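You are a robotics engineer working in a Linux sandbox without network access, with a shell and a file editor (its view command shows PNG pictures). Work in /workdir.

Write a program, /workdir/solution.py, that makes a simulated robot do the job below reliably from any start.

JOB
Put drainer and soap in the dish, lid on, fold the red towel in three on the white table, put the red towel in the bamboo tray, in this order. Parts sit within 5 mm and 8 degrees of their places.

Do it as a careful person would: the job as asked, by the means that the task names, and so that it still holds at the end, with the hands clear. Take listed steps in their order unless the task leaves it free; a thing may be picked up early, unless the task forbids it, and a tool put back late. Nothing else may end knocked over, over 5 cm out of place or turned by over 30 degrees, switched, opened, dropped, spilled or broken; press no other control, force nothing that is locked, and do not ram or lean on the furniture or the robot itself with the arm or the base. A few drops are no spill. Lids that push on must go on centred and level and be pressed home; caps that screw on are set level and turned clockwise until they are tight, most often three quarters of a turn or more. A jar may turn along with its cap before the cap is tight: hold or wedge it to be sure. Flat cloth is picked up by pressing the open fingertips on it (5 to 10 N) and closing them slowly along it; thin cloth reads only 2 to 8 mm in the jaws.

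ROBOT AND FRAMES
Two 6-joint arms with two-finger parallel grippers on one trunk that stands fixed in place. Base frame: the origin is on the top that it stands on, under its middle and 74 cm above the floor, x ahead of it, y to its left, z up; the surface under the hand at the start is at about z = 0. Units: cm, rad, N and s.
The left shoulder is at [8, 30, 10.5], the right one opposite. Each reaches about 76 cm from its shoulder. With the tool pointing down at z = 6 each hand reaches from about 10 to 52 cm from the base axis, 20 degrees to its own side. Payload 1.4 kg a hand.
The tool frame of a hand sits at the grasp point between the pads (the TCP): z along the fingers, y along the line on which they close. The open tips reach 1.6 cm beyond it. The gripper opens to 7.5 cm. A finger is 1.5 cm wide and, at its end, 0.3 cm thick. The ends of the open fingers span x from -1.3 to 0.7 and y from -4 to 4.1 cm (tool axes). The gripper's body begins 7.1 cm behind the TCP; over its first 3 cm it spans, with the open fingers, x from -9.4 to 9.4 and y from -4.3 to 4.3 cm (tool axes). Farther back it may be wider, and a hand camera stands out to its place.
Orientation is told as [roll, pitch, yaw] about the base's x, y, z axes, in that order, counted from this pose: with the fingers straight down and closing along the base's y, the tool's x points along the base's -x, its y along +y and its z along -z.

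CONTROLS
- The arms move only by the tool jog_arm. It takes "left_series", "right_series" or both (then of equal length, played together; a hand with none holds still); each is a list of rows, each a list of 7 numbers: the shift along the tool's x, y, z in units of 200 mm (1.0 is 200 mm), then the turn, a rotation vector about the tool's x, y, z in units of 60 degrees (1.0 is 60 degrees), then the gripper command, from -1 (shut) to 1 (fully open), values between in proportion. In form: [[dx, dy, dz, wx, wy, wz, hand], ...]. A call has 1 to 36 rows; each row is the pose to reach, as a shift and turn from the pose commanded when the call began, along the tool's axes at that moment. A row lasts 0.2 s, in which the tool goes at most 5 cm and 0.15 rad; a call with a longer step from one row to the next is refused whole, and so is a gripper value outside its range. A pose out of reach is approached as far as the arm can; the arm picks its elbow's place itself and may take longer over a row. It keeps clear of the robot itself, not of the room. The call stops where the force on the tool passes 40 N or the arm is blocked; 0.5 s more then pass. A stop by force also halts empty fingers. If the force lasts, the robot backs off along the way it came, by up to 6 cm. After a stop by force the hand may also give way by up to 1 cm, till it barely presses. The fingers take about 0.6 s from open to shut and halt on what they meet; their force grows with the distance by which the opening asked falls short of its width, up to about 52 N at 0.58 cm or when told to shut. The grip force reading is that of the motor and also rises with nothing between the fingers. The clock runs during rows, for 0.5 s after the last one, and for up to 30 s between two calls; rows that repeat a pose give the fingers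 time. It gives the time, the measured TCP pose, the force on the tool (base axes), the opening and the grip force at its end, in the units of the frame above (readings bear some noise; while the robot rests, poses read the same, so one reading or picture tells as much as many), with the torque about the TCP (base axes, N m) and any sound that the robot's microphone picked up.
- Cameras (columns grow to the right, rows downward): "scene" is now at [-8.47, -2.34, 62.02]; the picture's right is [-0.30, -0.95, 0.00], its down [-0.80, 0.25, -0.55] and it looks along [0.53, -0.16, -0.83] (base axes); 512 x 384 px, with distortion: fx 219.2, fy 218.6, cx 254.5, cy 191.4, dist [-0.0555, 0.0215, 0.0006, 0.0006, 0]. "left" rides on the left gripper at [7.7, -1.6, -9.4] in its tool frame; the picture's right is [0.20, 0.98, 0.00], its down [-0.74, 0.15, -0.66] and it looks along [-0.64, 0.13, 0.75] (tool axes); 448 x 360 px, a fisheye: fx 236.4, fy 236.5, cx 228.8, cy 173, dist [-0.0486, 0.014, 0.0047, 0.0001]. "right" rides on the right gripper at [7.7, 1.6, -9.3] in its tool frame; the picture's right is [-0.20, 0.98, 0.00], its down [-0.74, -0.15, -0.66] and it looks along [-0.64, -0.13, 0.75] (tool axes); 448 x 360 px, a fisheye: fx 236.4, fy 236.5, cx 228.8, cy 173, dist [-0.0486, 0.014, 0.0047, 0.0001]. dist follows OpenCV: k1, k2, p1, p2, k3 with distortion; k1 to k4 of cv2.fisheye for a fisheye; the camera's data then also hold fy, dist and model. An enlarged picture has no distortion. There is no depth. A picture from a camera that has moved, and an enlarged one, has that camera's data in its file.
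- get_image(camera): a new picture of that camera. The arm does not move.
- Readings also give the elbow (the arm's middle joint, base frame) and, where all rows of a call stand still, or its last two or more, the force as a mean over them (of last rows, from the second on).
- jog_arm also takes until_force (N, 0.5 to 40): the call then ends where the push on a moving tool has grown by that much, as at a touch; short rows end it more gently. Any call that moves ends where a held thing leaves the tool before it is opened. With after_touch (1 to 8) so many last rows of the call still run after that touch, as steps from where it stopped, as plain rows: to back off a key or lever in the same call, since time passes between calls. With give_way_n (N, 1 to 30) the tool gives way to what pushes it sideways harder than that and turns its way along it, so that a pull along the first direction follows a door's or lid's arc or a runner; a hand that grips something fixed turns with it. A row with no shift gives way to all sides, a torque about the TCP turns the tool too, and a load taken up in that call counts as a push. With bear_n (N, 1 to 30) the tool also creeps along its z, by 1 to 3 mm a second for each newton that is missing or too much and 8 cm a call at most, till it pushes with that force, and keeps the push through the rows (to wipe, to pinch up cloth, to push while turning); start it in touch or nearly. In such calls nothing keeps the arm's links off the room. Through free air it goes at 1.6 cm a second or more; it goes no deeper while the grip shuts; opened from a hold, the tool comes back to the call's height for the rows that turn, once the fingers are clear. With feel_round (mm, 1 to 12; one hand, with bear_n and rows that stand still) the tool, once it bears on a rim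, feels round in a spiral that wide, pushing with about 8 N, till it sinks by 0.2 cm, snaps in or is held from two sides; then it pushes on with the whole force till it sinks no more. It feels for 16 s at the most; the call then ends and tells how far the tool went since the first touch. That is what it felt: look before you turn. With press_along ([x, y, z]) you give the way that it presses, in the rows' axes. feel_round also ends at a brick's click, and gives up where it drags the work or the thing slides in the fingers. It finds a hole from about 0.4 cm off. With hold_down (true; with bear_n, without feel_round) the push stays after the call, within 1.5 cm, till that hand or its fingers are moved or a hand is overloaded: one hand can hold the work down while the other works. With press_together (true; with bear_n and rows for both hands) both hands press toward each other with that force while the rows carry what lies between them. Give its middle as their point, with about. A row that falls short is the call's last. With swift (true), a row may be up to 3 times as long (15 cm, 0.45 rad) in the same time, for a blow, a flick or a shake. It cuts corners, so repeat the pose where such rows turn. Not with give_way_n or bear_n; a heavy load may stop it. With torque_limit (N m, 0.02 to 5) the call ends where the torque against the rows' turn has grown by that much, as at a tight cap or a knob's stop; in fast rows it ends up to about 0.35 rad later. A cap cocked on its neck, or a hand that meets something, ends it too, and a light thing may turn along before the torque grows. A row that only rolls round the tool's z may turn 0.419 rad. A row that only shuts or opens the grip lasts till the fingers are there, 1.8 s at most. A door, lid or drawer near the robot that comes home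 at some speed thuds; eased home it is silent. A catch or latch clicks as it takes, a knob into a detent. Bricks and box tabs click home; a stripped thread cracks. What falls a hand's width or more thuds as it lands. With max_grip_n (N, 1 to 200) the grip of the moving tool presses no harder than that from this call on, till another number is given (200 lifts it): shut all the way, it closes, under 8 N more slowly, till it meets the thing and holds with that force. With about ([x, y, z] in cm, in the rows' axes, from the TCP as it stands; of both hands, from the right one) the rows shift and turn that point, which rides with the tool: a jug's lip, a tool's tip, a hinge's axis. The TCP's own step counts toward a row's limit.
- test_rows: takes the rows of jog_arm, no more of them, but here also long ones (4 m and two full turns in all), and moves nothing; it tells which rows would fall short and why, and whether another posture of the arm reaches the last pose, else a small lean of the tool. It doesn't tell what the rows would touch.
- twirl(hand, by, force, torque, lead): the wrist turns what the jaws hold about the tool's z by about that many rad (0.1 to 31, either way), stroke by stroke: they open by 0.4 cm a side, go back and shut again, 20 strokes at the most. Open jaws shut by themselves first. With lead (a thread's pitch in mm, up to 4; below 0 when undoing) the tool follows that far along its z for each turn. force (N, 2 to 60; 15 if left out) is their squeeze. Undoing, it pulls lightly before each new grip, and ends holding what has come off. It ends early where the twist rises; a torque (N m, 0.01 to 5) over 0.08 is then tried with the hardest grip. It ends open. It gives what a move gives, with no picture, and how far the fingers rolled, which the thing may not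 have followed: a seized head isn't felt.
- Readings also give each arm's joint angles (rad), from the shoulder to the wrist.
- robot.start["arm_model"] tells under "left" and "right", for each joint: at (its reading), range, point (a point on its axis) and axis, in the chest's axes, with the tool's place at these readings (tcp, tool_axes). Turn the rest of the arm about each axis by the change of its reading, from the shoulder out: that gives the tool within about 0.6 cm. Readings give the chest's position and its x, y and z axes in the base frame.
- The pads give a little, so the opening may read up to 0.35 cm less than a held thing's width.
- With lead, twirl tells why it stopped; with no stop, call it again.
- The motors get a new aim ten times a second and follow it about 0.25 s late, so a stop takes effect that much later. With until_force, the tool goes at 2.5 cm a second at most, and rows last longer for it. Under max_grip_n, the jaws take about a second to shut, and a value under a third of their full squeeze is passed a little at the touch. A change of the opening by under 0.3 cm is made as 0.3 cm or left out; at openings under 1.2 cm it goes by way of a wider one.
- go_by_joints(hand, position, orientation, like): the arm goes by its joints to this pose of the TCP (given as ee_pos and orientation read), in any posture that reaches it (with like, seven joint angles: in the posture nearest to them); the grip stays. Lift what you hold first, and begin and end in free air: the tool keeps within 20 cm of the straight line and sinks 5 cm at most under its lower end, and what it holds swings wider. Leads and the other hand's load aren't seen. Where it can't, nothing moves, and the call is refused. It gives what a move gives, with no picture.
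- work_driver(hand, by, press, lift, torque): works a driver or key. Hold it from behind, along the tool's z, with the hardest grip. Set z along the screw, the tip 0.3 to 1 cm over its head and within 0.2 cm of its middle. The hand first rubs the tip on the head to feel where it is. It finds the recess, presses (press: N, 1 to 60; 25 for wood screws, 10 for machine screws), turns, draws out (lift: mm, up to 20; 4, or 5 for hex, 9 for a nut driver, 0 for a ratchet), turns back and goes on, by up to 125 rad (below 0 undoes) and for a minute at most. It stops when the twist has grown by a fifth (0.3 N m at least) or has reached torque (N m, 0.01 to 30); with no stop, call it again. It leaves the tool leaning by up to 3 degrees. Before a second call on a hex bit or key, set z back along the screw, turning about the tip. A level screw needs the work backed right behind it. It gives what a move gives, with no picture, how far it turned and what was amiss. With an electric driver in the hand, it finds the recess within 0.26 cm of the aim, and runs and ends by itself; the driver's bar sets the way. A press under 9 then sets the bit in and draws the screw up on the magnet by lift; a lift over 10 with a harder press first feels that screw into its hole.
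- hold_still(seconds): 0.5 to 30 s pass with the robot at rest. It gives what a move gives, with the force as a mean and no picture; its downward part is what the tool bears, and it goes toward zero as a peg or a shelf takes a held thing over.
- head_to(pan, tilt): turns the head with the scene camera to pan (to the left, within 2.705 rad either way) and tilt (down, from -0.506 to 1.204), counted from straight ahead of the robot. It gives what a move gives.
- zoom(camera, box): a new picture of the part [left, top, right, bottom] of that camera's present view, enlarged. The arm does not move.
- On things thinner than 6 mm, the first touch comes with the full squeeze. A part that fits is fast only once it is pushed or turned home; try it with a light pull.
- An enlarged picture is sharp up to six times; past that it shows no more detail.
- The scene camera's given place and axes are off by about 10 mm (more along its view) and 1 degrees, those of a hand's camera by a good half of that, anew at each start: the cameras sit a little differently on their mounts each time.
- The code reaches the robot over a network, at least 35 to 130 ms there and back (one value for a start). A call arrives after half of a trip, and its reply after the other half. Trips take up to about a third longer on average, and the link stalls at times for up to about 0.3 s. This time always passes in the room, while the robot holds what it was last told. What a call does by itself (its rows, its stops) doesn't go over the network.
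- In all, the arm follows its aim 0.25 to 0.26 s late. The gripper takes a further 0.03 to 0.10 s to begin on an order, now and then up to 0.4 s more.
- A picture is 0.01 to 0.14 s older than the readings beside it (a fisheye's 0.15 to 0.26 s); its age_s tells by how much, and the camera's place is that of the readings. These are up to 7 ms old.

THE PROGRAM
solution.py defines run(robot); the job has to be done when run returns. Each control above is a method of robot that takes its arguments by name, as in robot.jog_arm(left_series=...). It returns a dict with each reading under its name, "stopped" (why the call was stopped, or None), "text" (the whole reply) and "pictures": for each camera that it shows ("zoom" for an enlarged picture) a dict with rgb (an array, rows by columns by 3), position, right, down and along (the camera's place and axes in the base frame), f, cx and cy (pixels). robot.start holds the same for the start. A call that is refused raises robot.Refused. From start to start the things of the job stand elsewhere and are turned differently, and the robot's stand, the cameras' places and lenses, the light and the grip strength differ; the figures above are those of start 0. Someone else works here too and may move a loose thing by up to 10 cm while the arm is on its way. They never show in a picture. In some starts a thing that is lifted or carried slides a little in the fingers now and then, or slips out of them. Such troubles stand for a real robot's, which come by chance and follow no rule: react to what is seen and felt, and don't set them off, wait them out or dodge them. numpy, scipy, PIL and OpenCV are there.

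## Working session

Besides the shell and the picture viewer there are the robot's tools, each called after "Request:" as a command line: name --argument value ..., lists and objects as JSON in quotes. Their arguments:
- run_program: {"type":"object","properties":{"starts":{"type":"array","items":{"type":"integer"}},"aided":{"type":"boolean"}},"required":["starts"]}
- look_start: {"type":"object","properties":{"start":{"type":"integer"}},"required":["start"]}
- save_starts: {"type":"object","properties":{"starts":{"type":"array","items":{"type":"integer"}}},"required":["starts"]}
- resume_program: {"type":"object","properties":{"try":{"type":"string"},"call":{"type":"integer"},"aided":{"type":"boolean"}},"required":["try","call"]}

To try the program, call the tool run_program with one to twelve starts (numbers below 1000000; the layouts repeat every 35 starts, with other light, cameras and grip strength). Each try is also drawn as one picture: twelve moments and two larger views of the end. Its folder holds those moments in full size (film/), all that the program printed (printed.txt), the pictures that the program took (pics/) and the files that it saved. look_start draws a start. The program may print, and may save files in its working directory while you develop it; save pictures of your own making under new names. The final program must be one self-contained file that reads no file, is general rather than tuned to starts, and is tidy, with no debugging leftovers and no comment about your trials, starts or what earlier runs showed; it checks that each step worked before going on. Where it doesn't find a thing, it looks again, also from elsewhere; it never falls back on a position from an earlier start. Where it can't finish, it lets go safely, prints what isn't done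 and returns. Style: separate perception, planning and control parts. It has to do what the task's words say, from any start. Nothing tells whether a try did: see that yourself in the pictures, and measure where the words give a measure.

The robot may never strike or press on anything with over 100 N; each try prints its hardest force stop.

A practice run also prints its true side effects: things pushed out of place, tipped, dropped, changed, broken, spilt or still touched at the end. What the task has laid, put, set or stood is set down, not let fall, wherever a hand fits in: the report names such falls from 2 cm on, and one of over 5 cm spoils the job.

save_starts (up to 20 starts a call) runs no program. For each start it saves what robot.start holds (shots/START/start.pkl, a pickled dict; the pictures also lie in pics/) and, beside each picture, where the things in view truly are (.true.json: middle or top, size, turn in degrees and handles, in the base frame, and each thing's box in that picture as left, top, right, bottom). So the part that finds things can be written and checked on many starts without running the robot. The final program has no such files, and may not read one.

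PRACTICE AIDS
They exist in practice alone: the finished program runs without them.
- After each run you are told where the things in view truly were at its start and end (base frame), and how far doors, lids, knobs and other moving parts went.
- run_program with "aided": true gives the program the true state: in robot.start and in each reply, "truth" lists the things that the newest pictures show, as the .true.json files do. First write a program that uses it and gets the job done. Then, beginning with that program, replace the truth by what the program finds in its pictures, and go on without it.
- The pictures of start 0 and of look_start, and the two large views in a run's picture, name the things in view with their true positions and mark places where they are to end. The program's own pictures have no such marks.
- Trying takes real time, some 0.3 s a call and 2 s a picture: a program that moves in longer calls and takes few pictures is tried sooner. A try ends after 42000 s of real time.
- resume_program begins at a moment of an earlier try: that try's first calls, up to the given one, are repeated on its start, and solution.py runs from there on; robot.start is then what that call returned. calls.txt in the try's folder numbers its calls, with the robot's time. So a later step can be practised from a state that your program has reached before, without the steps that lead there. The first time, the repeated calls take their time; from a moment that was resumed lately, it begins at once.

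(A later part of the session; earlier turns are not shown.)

```bash
cd /workdir/dev && cat src/54_plan_towel.py src/56_plan_tray.py
```

```text
# ======================================================================================================================
# Planning: handling the towel
# ======================================================================================================================
# The hands work abreast along the heading of a site. A stroke is a list of legs, each played without a stop, and a leg
# is a list of marks (ahead, height) for the fingertips.

@dataclass(frozen=True)
class Nip:
    """A way of pinching an edge of the cloth, `inset` from its corner, which may stand up by as much as `rise`.

    The outer finger leans down and lands `beyond` the edge; the hand moves inward by `slide`, presses and shuts. The
    jaws then read at least `thickness`.
    """
    opening: float = 4.8
    beyond: float = 1.0
    lean: float = 0.09
    inset: float = 0.0
    rise: float = 0.0
    slide: float = 0.0
    press: float = 10.0
    thickness: float = 0.15

    @property
    def depth(self):
        return self.opening / 2 - self.beyond

    @property
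    def height(self):
        return self.opening / 2 * np.sin(self.lean)


AT_CORNER = Nip(beyond=1.1, inset=2.0, rise=4.0)
AT_EDGE = Nip(inset=1.6)
AT_STACK = Nip(opening=7.0, beyond=1.0, lean=0.2, slide=1.8, press=5.0, thickness=0.7)
SPREAD_HALF, FOLD_HALF = WIDTH / 2 - AT_CORNER.inset + 1.1, WIDTH / 2 - AT_EDGE.inset - 0.2
CARRY_HALF = -11.5
LIFTED, CLOTH_HOVER = 4.0, 6.5

SPREAD = [[(-6, 38)], [(3, 47.5)], [(-2, 42.5), (-13, 36.5), (-26, 23), (-23, 5)]]
TOUCH_DOWN = [[(-2, 46.5)], [(1.5, 43), (9.5, 38.5), (15, 36)]]
FIRST_LAYER = [[(15, 29.7)]]
ZIGZAG = [[(11, 28), (-3, 14.1)], [(2.4, 13.3), (6.5, 11.6), (9.7, 8.6), (11.8, 3.1)]]
LAY_IN = [[(-7, 20)], [(-7, 13), (-2.5, 9), (2, 5.6), (3.5, 4)]]
TUG = [[(-8, 38)], [(4, 51)], [(-1, 45), (-26, 15), (-27, 5)]]
SPREAD_ENDS = [SPREAD[1][0], *SPREAD[2][-2:]]

FLIPS, TILTS = np.array([-np.pi / 2, np.pi / 2]), np.arange(-0.7, 0.71, 0.1)
SITES = np.array(list(itertools.product(range(10, 62, 2), range(-30, 42, 2), np.radians(range(-70, 71, 10)))))
SWINGS = np.array(list(itertools.product(np.arange(-2.04, 2.1, 0.12), np.arange(-0.9, 0.91, 0.15), np.arange(-0.8, 0.81, 0.2))))
SWUNG = turn_about(2, SWINGS[:, 2]) @ turn_about(0, SWINGS[:, 1]) @ turn_about(1, SWINGS[:, 0])
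FEW_SWINGS = np.all(np.abs(wrap(SWINGS, np.array([0.36, 0.3, 0.4]))) < 0.01, 1) & (np.abs(SWINGS[:, 1:]).max(1) < 0.7)
# The cost of swinging the tool about the held edge, about the line of travel and about the vertical.
LOOSE, HANGING = np.array([0.01, 0.1, 0.1]), np.array([0.01, 0.6, 0.3])
LANDING, REACHING = np.array([3.0, 5.0, 5.0]), np.array([0.6, 5.0, 5.0])


@dataclass
class Pinch:
    """Where a hand takes the cloth, and the tool's orientation: as it is there, and as it is to be in a site's axes."""
    corner: Corner
    spot: np.ndarray
    outward: float
    rot: np.ndarray
    grip: np.ndarray
    nip: Nip
    cost: float


@dataclass
class Hold:
    """Cloth in the hands: each tool's orientation in a site's axes, and how far to the site's left the left hand is."""
    grips: dict
    half: float
    hanging: np.ndarray
    landing: np.ndarray


def rigid_things(scene, without=()):
    return Obstacles(replace(scene, cloth=np.zeros((0, 3))), without)


def pinch_costs(hand, spots, outward, nip, obstacles):
    """For places and the headings of the outer finger: the tool's possible orientations, and how awkward each is."""
    flips, tilts = np.array(list(itertools.product(FLIPS, TILTS))).T
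    rots = (turn_about(2, outward) @ turn_about(1, nip.lean))[..., None, :, :] @ tool_axes(flips, tilts)
    tcps = tcp_for(at_height(spots, nip.height)[..., None, :], rots)
    gaps = obstacles.clearance(hand, (tcps, rots), nip.opening)
    allowed = gaps > 0.8
    for step in (2.5 * UP, at_height(-nip.slide * direction(outward), 0.0)[..., None, :]):
        allowed &= joint_room(inverse(hand, tcps + step, rots)) > 0.03
    cost = 0.5 * np.abs(tilts) + 2 * tilts ** 2 + 0.5 * hinge(2.5 - gaps) + 3 * hinge(0.25 - joint_room(inverse(hand, tcps, rots)))
    for farther in (1.0, 2.2):
        cost += 0.3 * (joint_room(inverse(hand, tcps + at_height(farther * direction(bearing(hand, tcps)), 2.0), rots)) < 0.02)
    return rots, np.where(allowed, cost, np.inf)


def strain(hand, sites, marks, half, grips, stiffness):
    """For each site, how far the tool has to swing from its grip to get to these marks."""
    rots = turn_about(2, sites[:, 2])[:, None] @ SWUNG[FEW_SWINGS] @ grips[..., None, :, :]
    total = 0.0
    for ahead, height in marks:
        tips = at_height(at_site(sites, ahead, SIDE[hand] * half), height)
        room = joint_room(inverse(hand, tcp_for(tips[:, None], rots), rots))
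        total += (SWINGS[FEW_SWINGS] ** 2 @ stiffness + 2 * hinge(0.25 - room) + 20 * (room < 0.08)).min(1)
        total += sum(0.15 * hinge(19 - distance(tips, arm_base(either))) for either in HANDS)
    return total


def steer(hand, start, tips, yaws, grip, stiffness, obstacles, others):
    """Poses along a path of the fingertips that keep the arm in reach and clear, and that turn smoothly; or None."""
    layers, last, total = [], inverse(hand, *start)[None], np.zeros(1)
    last_turn = Rotation.from_matrix(start[1]).as_quat()[None]
    for tip, yaw, weights, other in zip(tips, yaws, stiffness, others):
        options, cost = turn_about(2, yaw) @ SWUNG @ grip, SWINGS ** 2 @ weights
        joints = inverse(hand, tcp_for(tip, options), options)
        keep = np.flatnonzero(joint_room(joints) > 0.08)
        keep = keep[np.argsort(cost[keep])[:500]]
        centres, radii = spheres = arm_spheres(hand, joints[keep])
        gaps = [own_gap(spheres) - 1.5, sphere_gap(spheres, other) - 2.5, (centres[:, 9:-6, 2] - radii[9:-6]).min(-1),
                obstacles.gap(centres[:, 9:-6], radii[9:-6])]
        keep = keep[np.min(gaps, 0) > 1.0]
        if not len(keep):
            return None
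        turn = Rotation.from_matrix(options[keep]).as_quat()
        through = total + (2 * np.arccos(np.clip(np.abs(turn @ last_turn.T), 0, 1))) ** 2
        through[np.abs(joints[keep, None] - last).max(-1) > 1.3] = np.inf
        total, last, last_turn = through.min(1) + cost[keep], joints[keep], turn
        layers.append((options[keep], through.argmin(1)))
    pick, chosen = total.argmin(), []
    for options, came_from in reversed(layers):
        chosen.append(options[pick])
        pick = came_from[pick]
    return [(tcp_for(tip, rot), rot) for tip, rot in zip(tips, reversed(chosen))] if np.isfinite(total.min()) else None


def plan_stroke(hold, poses, yaw, site, stroke, obstacles):
    """For each leg of a stroke, the paths of the holding hands, which start at these poses and with this heading; or None."""
    tips = np.array([tip_of(poses[hand]) for hand in hold.grips])
    last = np.array([*tips.mean(0)[:2], yaw, np.sign(hold.half) * distance(tips[0], tips[-1]) / 2, tips[:, 2].max()])
    legs = []
    for marks in stroke:
        stations = [last] + [np.array([*at_site(site, ahead, 0), site[2], hold.half, height]) for ahead, height in marks]
        change = stations[1] - last
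        if change[4] > 12:
            stations.insert(1, last + change * [0.3, 0.3, 0.4, 0.4, max(0.42, 13 / change[4])])
        steps = np.linalg.norm(np.diff(stations, axis=0) * [1, 1, 14, 1, 1], axis=1)
        legs.append(resample(stations, (steps / 4).astype(int) + 1))
        last = stations[-1]
    stations, paths = np.concatenate(legs), {}
    stiffness = [hold.hanging] * (len(stations) - 1) + [hold.landing]
    for hand, grip in hold.grips.items():
        other = other_hand(hand)
        others = [arm_spheres(other, inverse(other, *pose)) for pose in paths.get(other, [poses[other]] * len(stations))]
        if other in hold.grips and other not in paths:
            others = [arm_spheres(other, PARKED * [1, 1, 0, 0, 1, 1])] * len(stations)
        tips = at_height(at_site(stations, 0, SIDE[hand] * stations[:, 3]), stations[:, 4])
        paths[hand] = steer(hand, poses[hand], tips, stations[:, 2], grip, stiffness, obstacles, others)
        if paths[hand] is None:
            return None
    ends = np.cumsum([0] + [len(leg) for leg in legs])
    return [{hand: path[first:last] for hand, path in paths.items()} for first, last in zip(ends, ends[1:])]


def floor_room(scene, sites, near, far, only=None):
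    """For each site, how much free table there is round a towel that lies from `near` to `far`, or only round one thing."""
    ahead, across = np.array(list(itertools.product(np.linspace(near, far, 4), np.linspace(-WIDTH / 2, WIDTH / 2, 6)))).T
    points = at_site(sites[:, None], ahead, across)
    obstacles = rigid_things(scene, [shape for shape in scene.poses if only and shape is not only])
    room = obstacles.gap(at_height(points, -20.0), np.zeros(len(ahead)))
    return room if only else np.minimum(room, np.minimum(body_gap(points), table_margin(scene.table, points)).min(-1))


def reach_guess(sites, marks):
    """A quick measure of how far sites are out of both arms' easy reach."""
    reaches = np.array([distance(at_site(sites, ahead, SIDE[hand] * FOLD_HALF), arm_base(hand)) for hand in HANDS for ahead in marks])
    return 0.1 * hinge(reaches - 48).max(0) + hinge(reaches - 60).max(0) + 0.3 * hinge(19 - reaches).max(0)


def spread_sites(scene):
    """Sites for spreading the towel with its far edge there, the best first."""
    cost = reach_guess(SITES, (0, -24)) + 0.3 * SITES[:, 2] ** 2 + (distance(SITES, (48, 0)) / 30) ** 2
    sites, cost = SITES[cost < 4], cost[cost < 4]
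    room = floor_room(scene, sites, -12, 3)
    cost += 0.2 * hinge(3 - room) + 0.6 * hinge(1 - room) + 0.1 * hinge(-floor_room(scene, sites, -30, -12))
    cost += 0.3 * hinge(1.5 - floor_room(scene, sites, -32, -12, DISH)) + 0.15 * hinge(1 - floor_room(scene, sites, 3, 8, DISH))
    sites, cost = sites[np.argsort(cost)[:250]], np.sort(cost)[:250]
    for hand in HANDS:
        for ahead in (-3, 0, 3):
            spots = at_site(sites, ahead - AT_EDGE.depth, SIDE[hand] * FOLD_HALF)
            cost += np.minimum(pinch_costs(hand, spots, sites[:, 2], AT_EDGE, rigid_things(scene))[1].min(-1), 5) / 3
        cost += strain(hand, sites, SPREAD_ENDS, SPREAD_HALF, tool_axes(0.0), LOOSE)
    note('spread site', sites[cost.argmin()], cost.min())
    return sites[np.argsort(cost)]


def fold_sites(scene, grips, near):
    """Sites for folding the towel with its lowest edge there, the best first."""
    cost = reach_guess(SITES, (13, -3)) + 0.3 * SITES[:, 2] ** 2 + (distance(SITES, near) / 30) ** 2
    cost += 5 * hinge(np.abs(wrap(SITES[:, 2] - heading(SITES[:, :2] + (8, 0)))) - 1.0)
    sites, cost = SITES[cost < 4], cost[cost < 4]
    room = floor_room(scene, sites, -2, 18)
    cost += 0.25 * hinge(3 - room) + hinge(1 - room) + 0.2 * hinge(-floor_room(scene, sites, -6, -2))
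    sites, cost = sites[np.argsort(cost)[:1800:3]], np.sort(cost)[:1800:3]
    stacks = np.column_stack([at_site(sites, STACK_HALF[0] - 0.5, 0), sites[:, 2] + np.pi])
    cost += np.minimum(stow_costs(scene, stacks, 1.5)[1].min(1), 12) / 2
    sites, cost = sites[np.argsort(cost)[:250]], np.sort(cost)[:250]
    for hand, grip in grips.items():
        cost += strain(hand, sites, [TOUCH_DOWN[0][0], (17, 35), (-5, 13)], FOLD_HALF, grip, HANGING)
        cost += strain(hand, sites, [(10, 2.6), (14, 2.6)], FOLD_HALF, grip, LANDING) / 2
    note('fold site', sites[cost.argmin()], cost.min())
    return sites[np.argsort(cost)]


def hover_pose(hand, pinch, height):
    joints = reaching(hand, (tcp_for(at_height(pinch.spot, height), pinch.rot), pinch.rot), 0.5)
    if joints is None:
        raise Failed(f"the {hand} hand cannot reach the towel")
    return forward(hand, joints)


def slid_under(hand, pinch, touching):
    """The pose in which the outer finger, which touches the table, has slid inward."""
    goal = hover_pose(hand, replace(pinch, spot=pinch.spot - pinch.nip.slide * direction(pinch.outward)), 0.0)
    now, then = (fingertips(pose, pinch.nip.opening)[:, 2].min() for pose in (touching, goal))
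    return raised(goal, now - then)


def withdrawal(pose, yaw, onward):
    """A hand's way out of the cloth: onward along a heading while the fingers open, the lower one keeping its height, then back."""
    position, rot = pose
    step = onward * rot[:, 1] * np.sign(rot[:2, 1] @ direction(yaw))
    step[2] = hinge(-step[2])
    return [(position + share * step + back * unit(0.3 * UP - rot[:, 2]), rot)
            for share, back in ((0.1, 0), (0.45, 0), (0.8, 0), (1, 0), (1, 0), (1, 0), (1, 2.4), (1, 4.8), (1, 7))]


def ranked_pinches(hand, corner, side, nip, obstacles, askew=np.zeros(1), later=lambda grips: 0.0):
    """Ways to take an edge at its left (side 1) or right (-1) end, as seen from within, or in its middle (0); the best first.

    The fingers may be turned toward the corner by the angles `askew`; `later` tells the cost of going on with a grip.
    """
    outward = corner.inward + np.pi - side * np.pi / 4
    spot = at_site(np.append(corner.tip, outward), -nip.depth, -side * nip.inset)
    rots, costs = pinch_costs(hand, spot, outward + side * askew, nip, obstacles)
    grips = turn_about(2, np.pi * (side == -SIDE[hand])) @ turn_about(1, -nip.lean) @ turn_about(2, -outward) @ rots
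    rots, grips, costs = rots.reshape(-1, 3, 3), grips.reshape(-1, 3, 3), (costs + 1.5 * askew[:, None] ** 2).ravel()
    costs += later(grips)
    return [Pinch(corner, spot, outward, rots[k], grips[k], nip, costs[k]) for k in np.argsort(costs)[:70] if np.isfinite(costs[k])]


def best_pair(lefts, rights):
    """The best pinches of both hands with which the arms keep clear of each other, or None."""
    if not lefts or not rights:
        return None
    left, right = (arm_spheres(hand, [inverse(hand, *hover_pose(hand, pinch, 2.0)) for pinch in pinches], OPEN)
                   for hand, pinches in zip(HANDS, (lefts, rights)))
    gaps = sphere_gap((left[0][:, None], left[1]), right)
    costs = np.add.outer(*([pinch.cost for pinch in pinches] for pinches in (lefts, rights))) + 0.8 * hinge(4.5 - gaps)
    first, second = np.unravel_index(np.where(gaps > 2.5, costs, np.inf).argmin(), gaps.shape)
    return dict(left=lefts[first], right=rights[second]) if gaps.max() > 2.5 else None


@dataclass
class Move:
    """The towel is taken by these pinches, with the hands abreast of heading `yaw`, and laid down at a site."""
    pinches: dict
    yaw: float
    hold: Hold
    site: np.ndarray


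def first_workable(scene, pinches, yaw, hold, sites, stroke):
    poses = {hand: hover_pose(hand, pinches[hand], LIFTED) if hand in pinches else forward(hand, PARKED) for hand in HANDS}
    return next((Move(pinches, yaw, hold, site) for site in sites
                 if plan_stroke(hold, poses, yaw, site, stroke, rigid_things(scene))), None)


def grips_of(pinches):
    return {hand: pinch.grip for hand, pinch in pinches.items()}


def corner_pinches(hand, corner, side, site, obstacles):
    """Ways to take a corner from which the hand can go on to spread the towel at this site."""
    def later(grips):
        return strain(hand, site[None], SPREAD_ENDS, SPREAD_HALF, grips, LOOSE)

    return ranked_pinches(hand, corner, side, AT_CORNER, obstacles, np.radians([-15, 0, 15, 30, 45]), later)


def abreast(pinches):
    return site_between(*(pinches[hand].spot for hand in HANDS))[2]


def plan_spread(edges, scene):
    """Lifts the towel by both corners of one of these edges and lays it down with its other end flat; or None."""
    sites, obstacles = spread_sites(scene)[[0, 3, 10, 30, 60]], rigid_things(scene)
    for first, second in edges[:3]:
        pairs = [best_pair(*(corner_pinches(hand, *end, sites[0], obstacles) for hand, end in zip(HANDS, ends)))
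                 for ends in itertools.permutations([(first, -1), (second, 1)])]
        for pinches in sorted(filter(None, pairs), key=lambda pair: sum(pinch.cost for pinch in pair.values()) + 2 * abs(abreast(pair) - sites[0, 2] - 0.2)):
            move = first_workable(scene, pinches, abreast(pinches), Hold(grips_of(pinches), SPREAD_HALF, LOOSE, LOOSE), sites, SPREAD)
            if move:
                return move
    return None


def plan_tug(corners, scene):
    """Lifts the towel by one of these corners and draws it out in the open, where it will lie differently; or None."""
    sites, obstacles = spread_sites(scene)[[0, 10, 60]], rigid_things(scene)
    options = [(hand, pinch) for corner in corners for hand in HANDS for side in (-1, 1)
               for pinch in corner_pinches(hand, corner, side, sites[0], obstacles)[:1]]
    for hand, pinch in sorted(options, key=lambda option: option[1].cost - 3 * option[1].corner.quality)[:4]:
        move = first_workable(scene, {hand: pinch}, sites[0, 2], Hold({hand: pinch.grip}, 0.0, LOOSE, LOOSE), sites, TUG)
        if move:
            return move
    return None


def plan_fold(towel, scene):
    """Lifts the towel by a short edge that lies open and lays it down in three layers; or None."""
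    for right, left in towel.open_edges():
        edge = site_between(left.tip, right.tip)
        corners = {hand: replace(corner, inward=edge[2] - SIDE[hand] * 0.75 * np.pi) for hand, corner in zip(HANDS, (left, right))}
        pinches = abs(edge[2]) < 1.5 and best_pair(*(ranked_pinches(hand, corners[hand], SIDE[hand], AT_EDGE, rigid_things(scene)) for hand in HANDS))
        if pinches:
            hold = Hold(grips_of(pinches), FOLD_HALF, HANGING, LANDING)
            sites = fold_sites(scene, hold.grips, at_site(edge, -22, 0))[[0, 3, 10, 30, 60]]
            return first_workable(scene, pinches, edge[2], hold, sites, TOUCH_DOWN + FIRST_LAYER + ZIGZAG)
    return None


# ======================================================================================================================
# Planning: the tray
# ======================================================================================================================
# Only two hands keep the folded towel flat, and one of them can't reach the tray where it stands. So the tray is slid to
# a berth, which is a site that heads across it toward the robot, and is slid back with the towel in it.

STACK_HALF = np.array([9.0, 15.5])
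BERTH_HALF = TRAY.half[::-1]
SQUARE = np.array([point for point in square_grid((0, 0), 1, 0.25).reshape(-1, 2)
                   if np.abs(point).max() == 1 or not np.any(point % 0.5)])
SLIDING_COST = 1.5
RIM_WIDTH, RIM_OPENING, RIM_HOLD = 0.9, 3.2, 1.55
RIM = np.array([(x, side * (TRAY.half[1] - RIM_WIDTH / 2), 0.0) for side in (-1, 1) for x in np.linspace(-14, 14, 9)] +
               [(side * (TRAY.half[0] - RIM_WIDTH / 2), y, np.pi / 2) for side in (-1, 1) for y in np.linspace(-8, 8, 5)])


def tray_room(scene, sites):
    """For each berth, the gap between the tray and the robot or other rigid things; it may jut out over the table's edge."""
    points = at_site(sites[:, None], *(SQUARE * BERTH_HALF).T)
    things = rigid_things(scene, (TRAY,)).gap(at_height(points, -20.0), np.zeros(len(SQUARE)))
    return np.minimum(things, np.minimum(body_gap(points) - 1.5, table_margin(scene.table, points) + 6).min(-1))


def stack_gap(stacks, sites):
    """For each site of the folded towel and each berth, the gap between towel and tray."""
    offsets = at_site(stacks[:, None, None], *(SQUARE * STACK_HALF).T) - sites[:, None, :2]
    along = direction(sites[:, None, 2])
    beyond = np.abs(np.stack([(offsets * along).sum(-1), (offsets * normal(along)).sum(-1)], -1)) - BERTH_HALF
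    return (np.linalg.norm(hinge(beyond), axis=-1) + np.minimum(beyond.max(-1), 0)).min(-1)


def berth_of(tray):
    return np.append(tray[0][:2], yaw_of(tray) + np.pi / 2)


def way_to(scene, sites):
    """The shift and turn that take the tray to a berth, or to each of an array of them."""
    change = sites - berth_of(scene.poses[TRAY])
    return at_height(change, wrap(change[..., 2], np.pi))


def berths(scene):
    """Berths that both hands can reach, and what it costs to slide the tray there."""
    now = berth_of(scene.poses[TRAY])
    changes = np.array(list(itertools.product(range(-54, 55, 3), range(-54, 55, 3), np.radians(range(-84, 85, 12)))))
    sites, cost = now + changes, distance(changes, (0, 0)) / 30 + np.abs(changes[:, 2]) + SLIDING_COST * changes.any(1)
    to_robot = heading(sites) + np.pi
    sites[:, 2] = to_robot + wrap(sites[:, 2] - to_robot, np.pi)
    reach = np.max([distance(at_site(sites, LAY_IN[0][0][0], SIDE[hand] * CARRY_HALF), arm_base(hand)) for hand in HANDS], 0)
    near = (reach < np.where(cost > 0, 71, 74)) & (reach > 50 * (cost > 0))
    sites, cost, reach = sites[near], cost[near], reach[near]
    room = np.where(cost > 0, tray_room(scene, sites), 5.0)
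    cost += 0.08 * hinge(reach - 62) + 0.3 * hinge(3.5 - room) + 0.2 * hinge(-tray_room(scene, sites - way_to(scene, sites) / 2))
    sites, cost = sites[room > 1.5], cost[room > 1.5]
    ranks = np.unique((np.linspace(0, 1, 500, endpoint=False) ** 1.5 * len(cost)).astype(int))[:len(cost)]
    return sites[np.argsort(cost)[ranks]], np.sort(cost)[ranks]


def stow_costs(scene, stacks, spare):
    """The berths, and for each site of the folded towel and each of them how awkward it is to stow it that way."""
    sites, cost = berths(scene)
    gap = stack_gap(stacks, sites) - spare - 1.2 * (cost >= SLIDING_COST)
    cost = cost + 0.2 * hinge(2.5 - gap) + 1.5 * hinge(1 - gap) + 0.3 * hinge(-stack_gap(stacks, sites - way_to(scene, sites) / 2))
    for hand in HANDS:
        spots = at_site(stacks, STACK_HALF[0] - AT_STACK.depth, SIDE[hand] * CARRY_HALF)
        take = pinch_costs(hand, spots, stacks[:, 2], AT_STACK, rigid_things(scene, (TRAY,)))[1]
        lay = np.stack([laying_strain(hand, sites, grip) for grip in tool_axes(FLIPS)], -1)
        cost += (take.reshape(len(stacks), 1, len(FLIPS), -1).min(-1) + lay).min(-1)
    return sites, cost


def laying_strain(hand, sites, grips):
    return (strain(hand, sites, [LAY_IN[0][0], LAY_IN[1][0]], CARRY_HALF, grips, HANGING) +
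            strain(hand, sites, LAY_IN[1][-1:], CARRY_HALF, grips, REACHING))


def tray_path(scene, berth, stack=None):
    """Berths along a free way from where the tray is to this one, or None."""
    now, change, shares = berth_of(scene.poses[TRAY]), way_to(scene, berth), np.linspace(0, 1, 13)[:, None]
    for bulge, lag in itertools.product((0, 4, -4, 8, -8, 12, -12), (0, 0.3, -0.3)):
        path = now + shares * change + np.sin(np.pi * shares) * np.append(bulge * direction(heading(change) + np.pi / 2), lag)
        room = np.minimum(tray_room(scene, path), np.inf if stack is None else stack_gap(stack[None], path)[0] + 0.5)
        if room.min() >= min(room[0], room[-1], 2.0) - 0.3:
            return path
    return None


def plan_slide(scene, path):
    """The hand, its grip on the rim and the tray's poses as far along the path as that grip takes it; or None."""
    spots, yaws, tilts = (np.array(column) for column in zip(*itertools.product(RIM, (0, np.pi), TILTS)))
    rots = tool_axes(spots[:, 2] + yaws, tilts)
    tcps, obstacles = tcp_for(at_height(spots, RIM_HOLD), rots), rigid_things(scene, (TRAY,))
    poses = [standing(site, yaw_of(scene.poses[TRAY]) + site[2] - path[0, 2]) for site in path]
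    cloth = distance(placed(at_height(spots, 0.0), poses[0])[:, None], scene.cloth).min(1, initial=10.0)
    options = []
    for hand in HANDS:
        cost = 2 * tilts ** 2 + 0.05 * distance(spots, (0, 0)) + 0.3 * hinge(4 - cloth)
        cost[obstacles.clearance(hand, (placed(tcps, raised(poses[0], HOVER)), poses[0][1] @ rots), OPEN, 0.02) < 1] = np.inf
        worst = np.zeros(len(cost))
        for count, pose in enumerate(poses, 1):
            tools = placed(tcps, pose), pose[1] @ rots
            farther = tools[0] + at_height(1.5 * direction(bearing(hand, tools[0])), 1.0), tools[1]
            tight = 4 * hinge(0.3 - joint_room(inverse(hand, *tools))) + 1.5 * (joint_room(inverse(hand, *farther)) < 0.02)
            worst = np.maximum(worst, np.where(obstacles.clearance(hand, tools, RIM_OPENING) > 1.5, tight, np.inf))
            best = (cost + worst).argmin()
            if count > 4 and np.isfinite((cost + worst)[best]):
                rest = len(poses) - count
                options.append(((cost + worst)[best] + 2 * (rest > 0) + 0.3 * rest, hand, (tcps[best], rots[best]), poses[:count]))
    return min(options, key=lambda option: option[0])[1:] if options else None


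def slide_to(scene, berth, stack=None):
    path = tray_path(scene, berth, stack)
    return None if path is None else plan_slide(scene, path)


def plan_clearing(scene):
    """A slide that takes the tray away from where the towel is best spread; None if there is little to gain."""
    site = spread_sites(replace(scene, poses={shape: pose for shape, pose in scene.poses.items() if shape is not TRAY}))[0]
    changes = np.array(list(itertools.product(range(-20, 21, 2), range(-20, 21, 2), np.radians(range(-24, 25, 12)))))
    sites, now = berth_of(scene.poses[TRAY]) + changes, len(changes) // 2
    gap = stack_gap(np.array([[*at_site(site, ahead, 0), site[2]] for ahead in (-5, -19)]), sites).min(0)
    room = tray_room(scene, sites)
    cost = distance(changes, (0, 0)) / 10 + 1.5 * np.abs(changes[:, 2]) + hinge(8 - gap) + 2 * hinge(min(room[now], 4) - room)
    best = np.argsort(cost)[:60:6]
    return next(filter(None, (slide_to(scene, site) for site in sites[best[cost[best] < cost[now] - 3]])), None)


def plan_stow(stack, scene):
    """Lifts the folded towel by the long edge that its site heads to and lays it in the tray.

    The stack's fourth number is its width. Gives the move and, if the tray has to come to its site first, the slide.
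    """
    sites, costs = stow_costs(scene, stack[None, :3], 0.0)
    for index in np.argsort(costs[0])[:12]:
        site, slide = sites[index], None
        if costs[0, index] > 12:
            break
        if np.abs(way_to(scene, site)).max() > 1e-6:
            slide = slide_to(scene, site, stack[:3])
            if not slide:
                continue
        then = replace(scene, poses={**scene.poses, TRAY: standing(site, site[2] + np.pi / 2)})
        pinches = best_pair(*(ranked_pinches(hand, Corner(at_site(stack, stack[3] / 2, SIDE[hand] * CARRY_HALF), stack[2] + np.pi),
                                             0, AT_STACK, rigid_things(scene, (TRAY,)),
                                             later=partial(laying_strain, hand, site[None])) for hand in HANDS))
        move = pinches and first_workable(then, pinches, stack[2], Hold(grips_of(pinches), CARRY_HALF, HANGING, REACHING), [site], LAY_IN)
        if move:
            note('stow', costs[0, index], site, [np.arccos(-p.rot[2, 2]) for p in pinches.values()])
            return move, slide
    raise Failed("the hands cannot bring towel and tray together")
```

```bash
cd /workdir/dev && cat src/62_job_towel.py; cat exp/p2.py
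```

```text
# ======================================================================================================================
# The job: the towel
# ======================================================================================================================

class Sliding:
    """Slides the tray about by its rim, and back to where it stood."""

    def __init__(self, workplace):
        self.place, self.arms, self.eyes, self.scene = workplace, workplace.arms, workplace.eyes, workplace.scene
        self.home = None

    def slide(self, hand, grip, poses):
        if self.home is None:
            self.home = berth_of(poses[0])
        note('slide', hand, grip[0], np.arccos(-grip[1][2, 2]), berth_of(poses[0]), berth_of(poses[-1]))
        self.place.travel(hand, reaching(hand, raised(compose(poses[0], grip), HOVER + 1), 0.3), OPEN)
        offset = find_rim(self.eyes.look(hand), poses[0], tip_of(grip))
        position, rot = compose(poses[0], grip)
        for height in (2.2, 0.0):
            self.arms.settle({hand: (position + offset + height * UP, rot, RIM_OPENING)}, shift=0.8)
        self.arms.set_jaws([hand], 0.0, max_grip_n=200)
        try:
            self.pull(hand, offset, poses)
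        finally:
            self.arms.go({hand: self.arms.pose(hand)})
            self.arms.set_jaws([hand], RIM_OPENING)
            self.arms.go({hand: within_reach(hand, raised(self.arms.pose(hand), HOVER + 1))}, shift=1.5)

    def pull(self, hand, offset, poses):
        """Takes the tray along these poses, the held side just off the table; the arm's readings are off by `offset`."""
        grip = compose(inverted((poses[0][0] + offset, poses[0][1])), self.arms.pose(hand))
        note('rim', self.arms.width(hand), grip[0])
        if abs(self.arms.width(hand) - RIM_WIDTH) > 0.5:
            raise Failed("the fingers did not close on the tray's rim")
        path = [compose((pose[0] + offset + 0.5 * UP, pose[1]), grip) for pose in poses]
        played = self.arms.follow({hand: self.arms.leading(hand, [within_reach(hand, pose) for pose in path])}, shift=2.0, turn=0.07, ease=True)
        self.scene.poses[TRAY] = poses[-1]
        if not played:
            raise Failed("the tray has slipped or caught")
        self.arms.insist(hand, within_reach(hand, raised(path[-1], -0.3)))
        note('slid', self.arms.pose(hand)[0] - path[-1][0], rotation_vector(self.arms.pose(hand)[1] @ path[-1][1].T), self.arms.width(hand), self.arms.reading[hand + '_wrist_force'])
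        self.arms.settle({hand: raised(path[-1], -0.5)})

    def astray(self):
        """How far the tray is from where it stood; a turn counts as much as it shifts the tray's ends."""
        if self.home is None:
            return 0.0
        change = way_to(self.scene, self.home)
        note('tray off', change[:2], np.degrees(change[2]))
        return max(distance(change, (0, 0)), abs(change[2]) * TRAY.half[0])

    def put_back(self):
        for good_enough in (1.5, 2.0, 2.5, 3.0, 3.5, 3.5):
            if self.astray() < good_enough:
                return
            slide = slide_to(self.scene, self.home)
            if not slide:
                break
            with suppress(Failed):
                self.slide(*slide)
            self.place.survey((TRAY,))
        if self.astray() > 4.0:
            raise Failed("the tray does not stand where it stood")


class Folding:
    """Spreads the towel, folds it in three and lays it in the tray."""

    def __init__(self, workplace, sliding):
        self.place, self.arms, self.eyes, self.scene = workplace, workplace.arms, workplace.eyes, workplace.scene
        self.sliding = sliding
        self.hold, self.yaw = None, 0.0  # how the hands hold the towel, and abreast of which heading
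        self.dropped = []  # where they last let go of it
        self.folded = None  # once it is folded: the heading toward its lowest edge
        self.head = None  # where the head's camera saw it from
        self.doubted = False  # whether a hand's camera has just failed to find it

    def run(self):
        """Looks at the towel and does whatever it needs next, until it lies folded in the tray."""
        for _ in range(18):
            try:
                towel = self.look()
                if self.stowed(towel):
                    return
                self.advance(towel)
            except Failed as reason:
                note('failed', reason)
                self.let_go()
        raise Failed("the towel does not lie folded in the tray")

    def stowed(self, towel):
        return self.folded is not None and towel.outside(self.scene.poses[TRAY]) < 0.15 and towel.is_stack(leeway=1.5)

    def advance(self, towel):
        on_table = towel.outside(self.scene.poses[TRAY]) > 0.9
        if self.folded is not None and towel.is_stack() and on_table:
            return self.stow(towel)
        slide = on_table and plan_clearing(self.scene)
        if slide:
            return self.sliding.slide(*slide)
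        move, self.folded = plan_fold(towel, self.scene), None
        return self.fold(move) if move else self.spread(towel)

    def look(self):
        self.scene.poses = {shape: self.scene.poses[shape] for shape in (TRAY, LID)}
        self.place.survey((), (TRAY, LID))
        self.scene.poses[DISH] = standing(self.scene.poses[LID][0], yaw_of(self.scene.poses[LID]))
        if len(self.scene.cloth) < 10:
            raise Failed("the towel is nowhere to be seen")
        middle = (self.scene.cloth.min(0) + self.scene.cloth.max(0)) / 2
        view = self.eyes.enlarge("scene", self.eyes.look("scene"), middle + (self.scene.cloth - middle) * 1.35)
        towel, self.head = Towel(view, middle), view.position
        keep_towel(view, towel)
        return towel

    def spread(self, towel):
        """Lays the towel out anew. It is taken by what hung lowest the last time, where it is least tangled."""
        loose = towel.corners_clear_of(self.dropped)
        move = plan_spread(towel.likely_edges(loose), self.scene) or plan_tug(loose, self.scene) or plan_tug(towel.corners, self.scene)
        if move is None:
            raise Failed("the towel's corners are out of reach")
        self.take(move)
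        self.stroke(move.site, SPREAD if len(move.pinches) > 1 else TUG)
        self.release(0.0)

    def lower_edge(self, site, reach):
        marks = at_height(at_site(site, *(np.array([[-1, -1, 1, 1], [-1, 1, -1, 1]]) * [[reach + 5], [reach + 14]])), 0.0)
        return lower_edge(self.eyes.enlarge("scene", self.eyes.look("scene"), marks), site, reach)

    def fold(self, move):
        """Lets the hanging towel's lower edge settle on the table, then lays the rest to and fro over it."""
        self.take(move)
        for _ in range(3):
            self.stroke(move.site, TOUCH_DOWN, FIRST_LAYER + ZIGZAG)
            edge = self.lower_edge(move.site, 7.0)
            if edge is not None:
                self.stroke(edge, FIRST_LAYER, ZIGZAG)
                settled = self.lower_edge(edge, 3.0)
                self.stroke(edge if settled is None else settled, ZIGZAG)
                self.folded = self.yaw + np.pi
                return self.release(0.5)
        raise Failed("the towel's lower edge does not lie straight")

    def stow(self, towel):
        """Lays the folded towel in the tray or, if that is out of reach, fetches it."""
        middle, along, _, width = towel.box()
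        move, slide = plan_stow(np.array([*middle, self.folded + wrap(along + np.pi / 2 - self.folded, np.pi), width - 0.5]), self.scene)
        if slide:
            return self.sliding.slide(*slide)
        self.take(move)
        self.stroke(move.site, LAY_IN)
        self.release(0.5, 6.0)

    def take(self, move):
        """Pinches the cloth up with each hand; a hand that comes up empty tries again."""
        pinches = dict(move.pinches)
        for hand, pinch in pinches.items():
            note('pinch', hand, pinch.spot, np.arccos(-pinch.rot[2, 2]), pinch.cost)
            self.place.travel(hand, inverse(hand, *hover_pose(hand, pinch, CLOTH_HOVER)), OPEN)
        self.hold, self.yaw = move.hold, move.yaw
        for tries_left in (2, 1, 0):
            self.arms.settle({hand: (*hover_pose(hand, pinch, 3.0 + pinch.nip.rise / 2), pinch.nip.opening) for hand, pinch in pinches.items()})
            pinches = {hand: self.aimed(hand, pinch) for hand, pinch in pinches.items()}
            self.press(pinches)
            note('pressed', {hand: (tip_of(self.arms.pose(hand)) - at_height(pinch.spot, 0), self.arms.reading[hand + '_wrist_force']) for hand, pinch in pinches.items()})
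            keep_hands(self.eyes, pinches, 'pressed')
            self.arms.set_jaws(pinches, 0.0)
            self.arms.follow({hand: [hover_pose(hand, pinch, height) for height in (1.0, LIFTED)] for hand, pinch in pinches.items()}, shift=2.5)
            note('lifted', {hand: self.arms.width(hand) for hand in pinches})
            keep_hands(self.eyes, pinches, 'lifted')
            pinches = {hand: pinch for hand, pinch in pinches.items() if self.arms.width(hand) < (pinch.nip if tries_left else AT_EDGE).thickness}
            if not pinches:
                self.doubted = False
                return
        raise Failed("the fingers get no hold of the towel")

    def aimed(self, hand, pinch):
        """The pinch, moved to where the hand's own camera shows its place on the cloth."""
        view = self.eyes.look(hand)
        if pinch.nip is AT_STACK:
            tip, score = find_end(view, pinch.corner)
        else:
            tip, _, score = find_corner(view, pinch.corner.tip, pinch.corner.inward, reach=3.0 + pinch.nip.rise / 3)
            note('flat', hand, tip - pinch.corner.tip)
            tip = seen_twice(tip, view.position, pinch.corner.tip, self.head, pinch.nip.rise)
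        note('aimed', hand, tip - pinch.corner.tip, score)
        if score < 0.45 and not self.doubted:
            self.doubted = True
            raise Failed("the towel is not where it was seen")
        if score < 0.75:
            return pinch
        return replace(pinch, corner=replace(pinch.corner, tip=tip), spot=pinch.spot + tip - pinch.corner.tip)

    def press(self, pinches):
        """Sets the open fingers on the cloth; at a stack, the outer one slides under its edge before they press."""
        paths = {}
        for hand, pinch in pinches.items():
            above = self.arms.overshoot(hand, hover_pose(hand, pinch, pinch.nip.height + 1.2))
            touching = within_reach(hand, raised(above, -1.2))
            paths[hand] = [above, above, touching, pressing(hand, touching, 4.0 if pinch.nip.slide else pinch.nip.press)]
        self.arms.follow(paths, shift=1.1, max_grip_n=200)
        goals = {hand: slid_under(hand, pinch, self.arms.pose(hand)) for hand, pinch in pinches.items() if pinch.nip.slide}
        if goals:
            self.arms.settle(goals, shift=0.8)
            self.arms.go({hand: pressing(hand, self.arms.aim[hand], pinches[hand].nip.press) for hand in goals})

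    def stroke(self, site, legs, later=()):
        """Plays the legs of a stroke at a site, in postures from which the later ones can follow."""
        paths = plan_stroke(self.hold, self.arms.aim, self.yaw, site, [*legs, *later], rigid_things(self.scene))
        if paths is None:
            raise Failed("the arms cannot lay the towel there")
        self.yaw = site[2]
        for leg in paths[:len(legs)]:
            played = self.arms.follow({hand: self.arms.leading(hand, path) for hand, path in leg.items()}, shift=4.0, ease=True)
            keep_scene(self.eyes, site, 'leg')
            if not played or min(map(self.arms.width, leg)) < AT_EDGE.thickness:
                raise Failed("the towel has slipped or caught")

    def release(self, ahead, opening=5.0):
        """Opens the fingers while moving on by this share of the opening, so that none drags the cloth back, and lifts them."""
        hands, self.hold = list(self.hold.grips), None
        if any(self.arms.opening[hand] == 0 and self.arms.width(hand) > AT_EDGE.thickness for hand in hands):
            self.dropped = [tip_of(self.arms.pose(hand)) for hand in hands]
        self.arms.follow({hand: [(*within_reach(hand, pose), opening) for pose in withdrawal(self.arms.aim[hand], self.yaw, ahead * opening)]
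                          for hand in hands})
        keep_hands(self.eyes, hands, 'released')

    def let_go(self):
        """After a mishap: lays down whatever the fingers still hold, as flat as it will go."""
        if self.hold is None:
            return
        if max(tip_of(self.arms.pose(hand))[2] for hand in self.hold.grips) > 8:
            self.hold = replace(self.hold, hanging=LOOSE, landing=LOOSE)
            for site in spread_sites(self.scene)[::25]:
                paths = plan_stroke(self.hold, self.arms.aim, self.yaw, site, SPREAD, rigid_things(self.scene))
                if paths and all(self.arms.follow(leg, shift=4.0, ease=True) for leg in paths):
                    break
        self.release(0.0)
class suppress:
    def __init__(s, k): s.k = k
    def __enter__(s): pass
    def __exit__(s, t, e, tb):
        if t and issubclass(t, s.k): note('failed', e); return True
def finish(place, F):
    try: F.run(); measure(F, 'laid')
    finally: F.sliding.put_back()
    note('STOWED', F.stowed(F.look())); measure(F, 'end')
    note('DONE')
def measure(F, tag):
    F.eyes.look('scene'); t = true_thing(TRAY); goal = np.array([*t['centre'][:2], np.radians(t['yaw'])])
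    C = np.array(SPY.truth('towel')['own_corners']); L = np.column_stack([(C[:, :2] - goal[:2]) @ turn_about(2, goal[2])[:2, :2], C[:, 2]])
    a, b = (e[np.argsort(e[:, 1])] for e in (L[:2], L[2:]))
    note('M', tag, np.round(a, 1), np.round(b, 1), 'len %.1f %.1f' % (distance(*a), distance(*b)), SPY.truth('towel')['lies_open'], SPY.truth('towel')['top_z'])
@guarded
def run(robot):
    place=Workplace(robot); place.begin()
    if robot.start['time'] > 1:
        place.survey((TRAY, LID)); F = Folding(place, Sliding(place))
        if F.look().is_stack(): F.folded = np.pi
        return finish(place, F)
    place.survey(THINGS); Assembly(place).run()
    note('PARTS', [truth_error(s) for s in Assembly.ORDER])
    finish(place, Folding(place, Sliding(place)))
```

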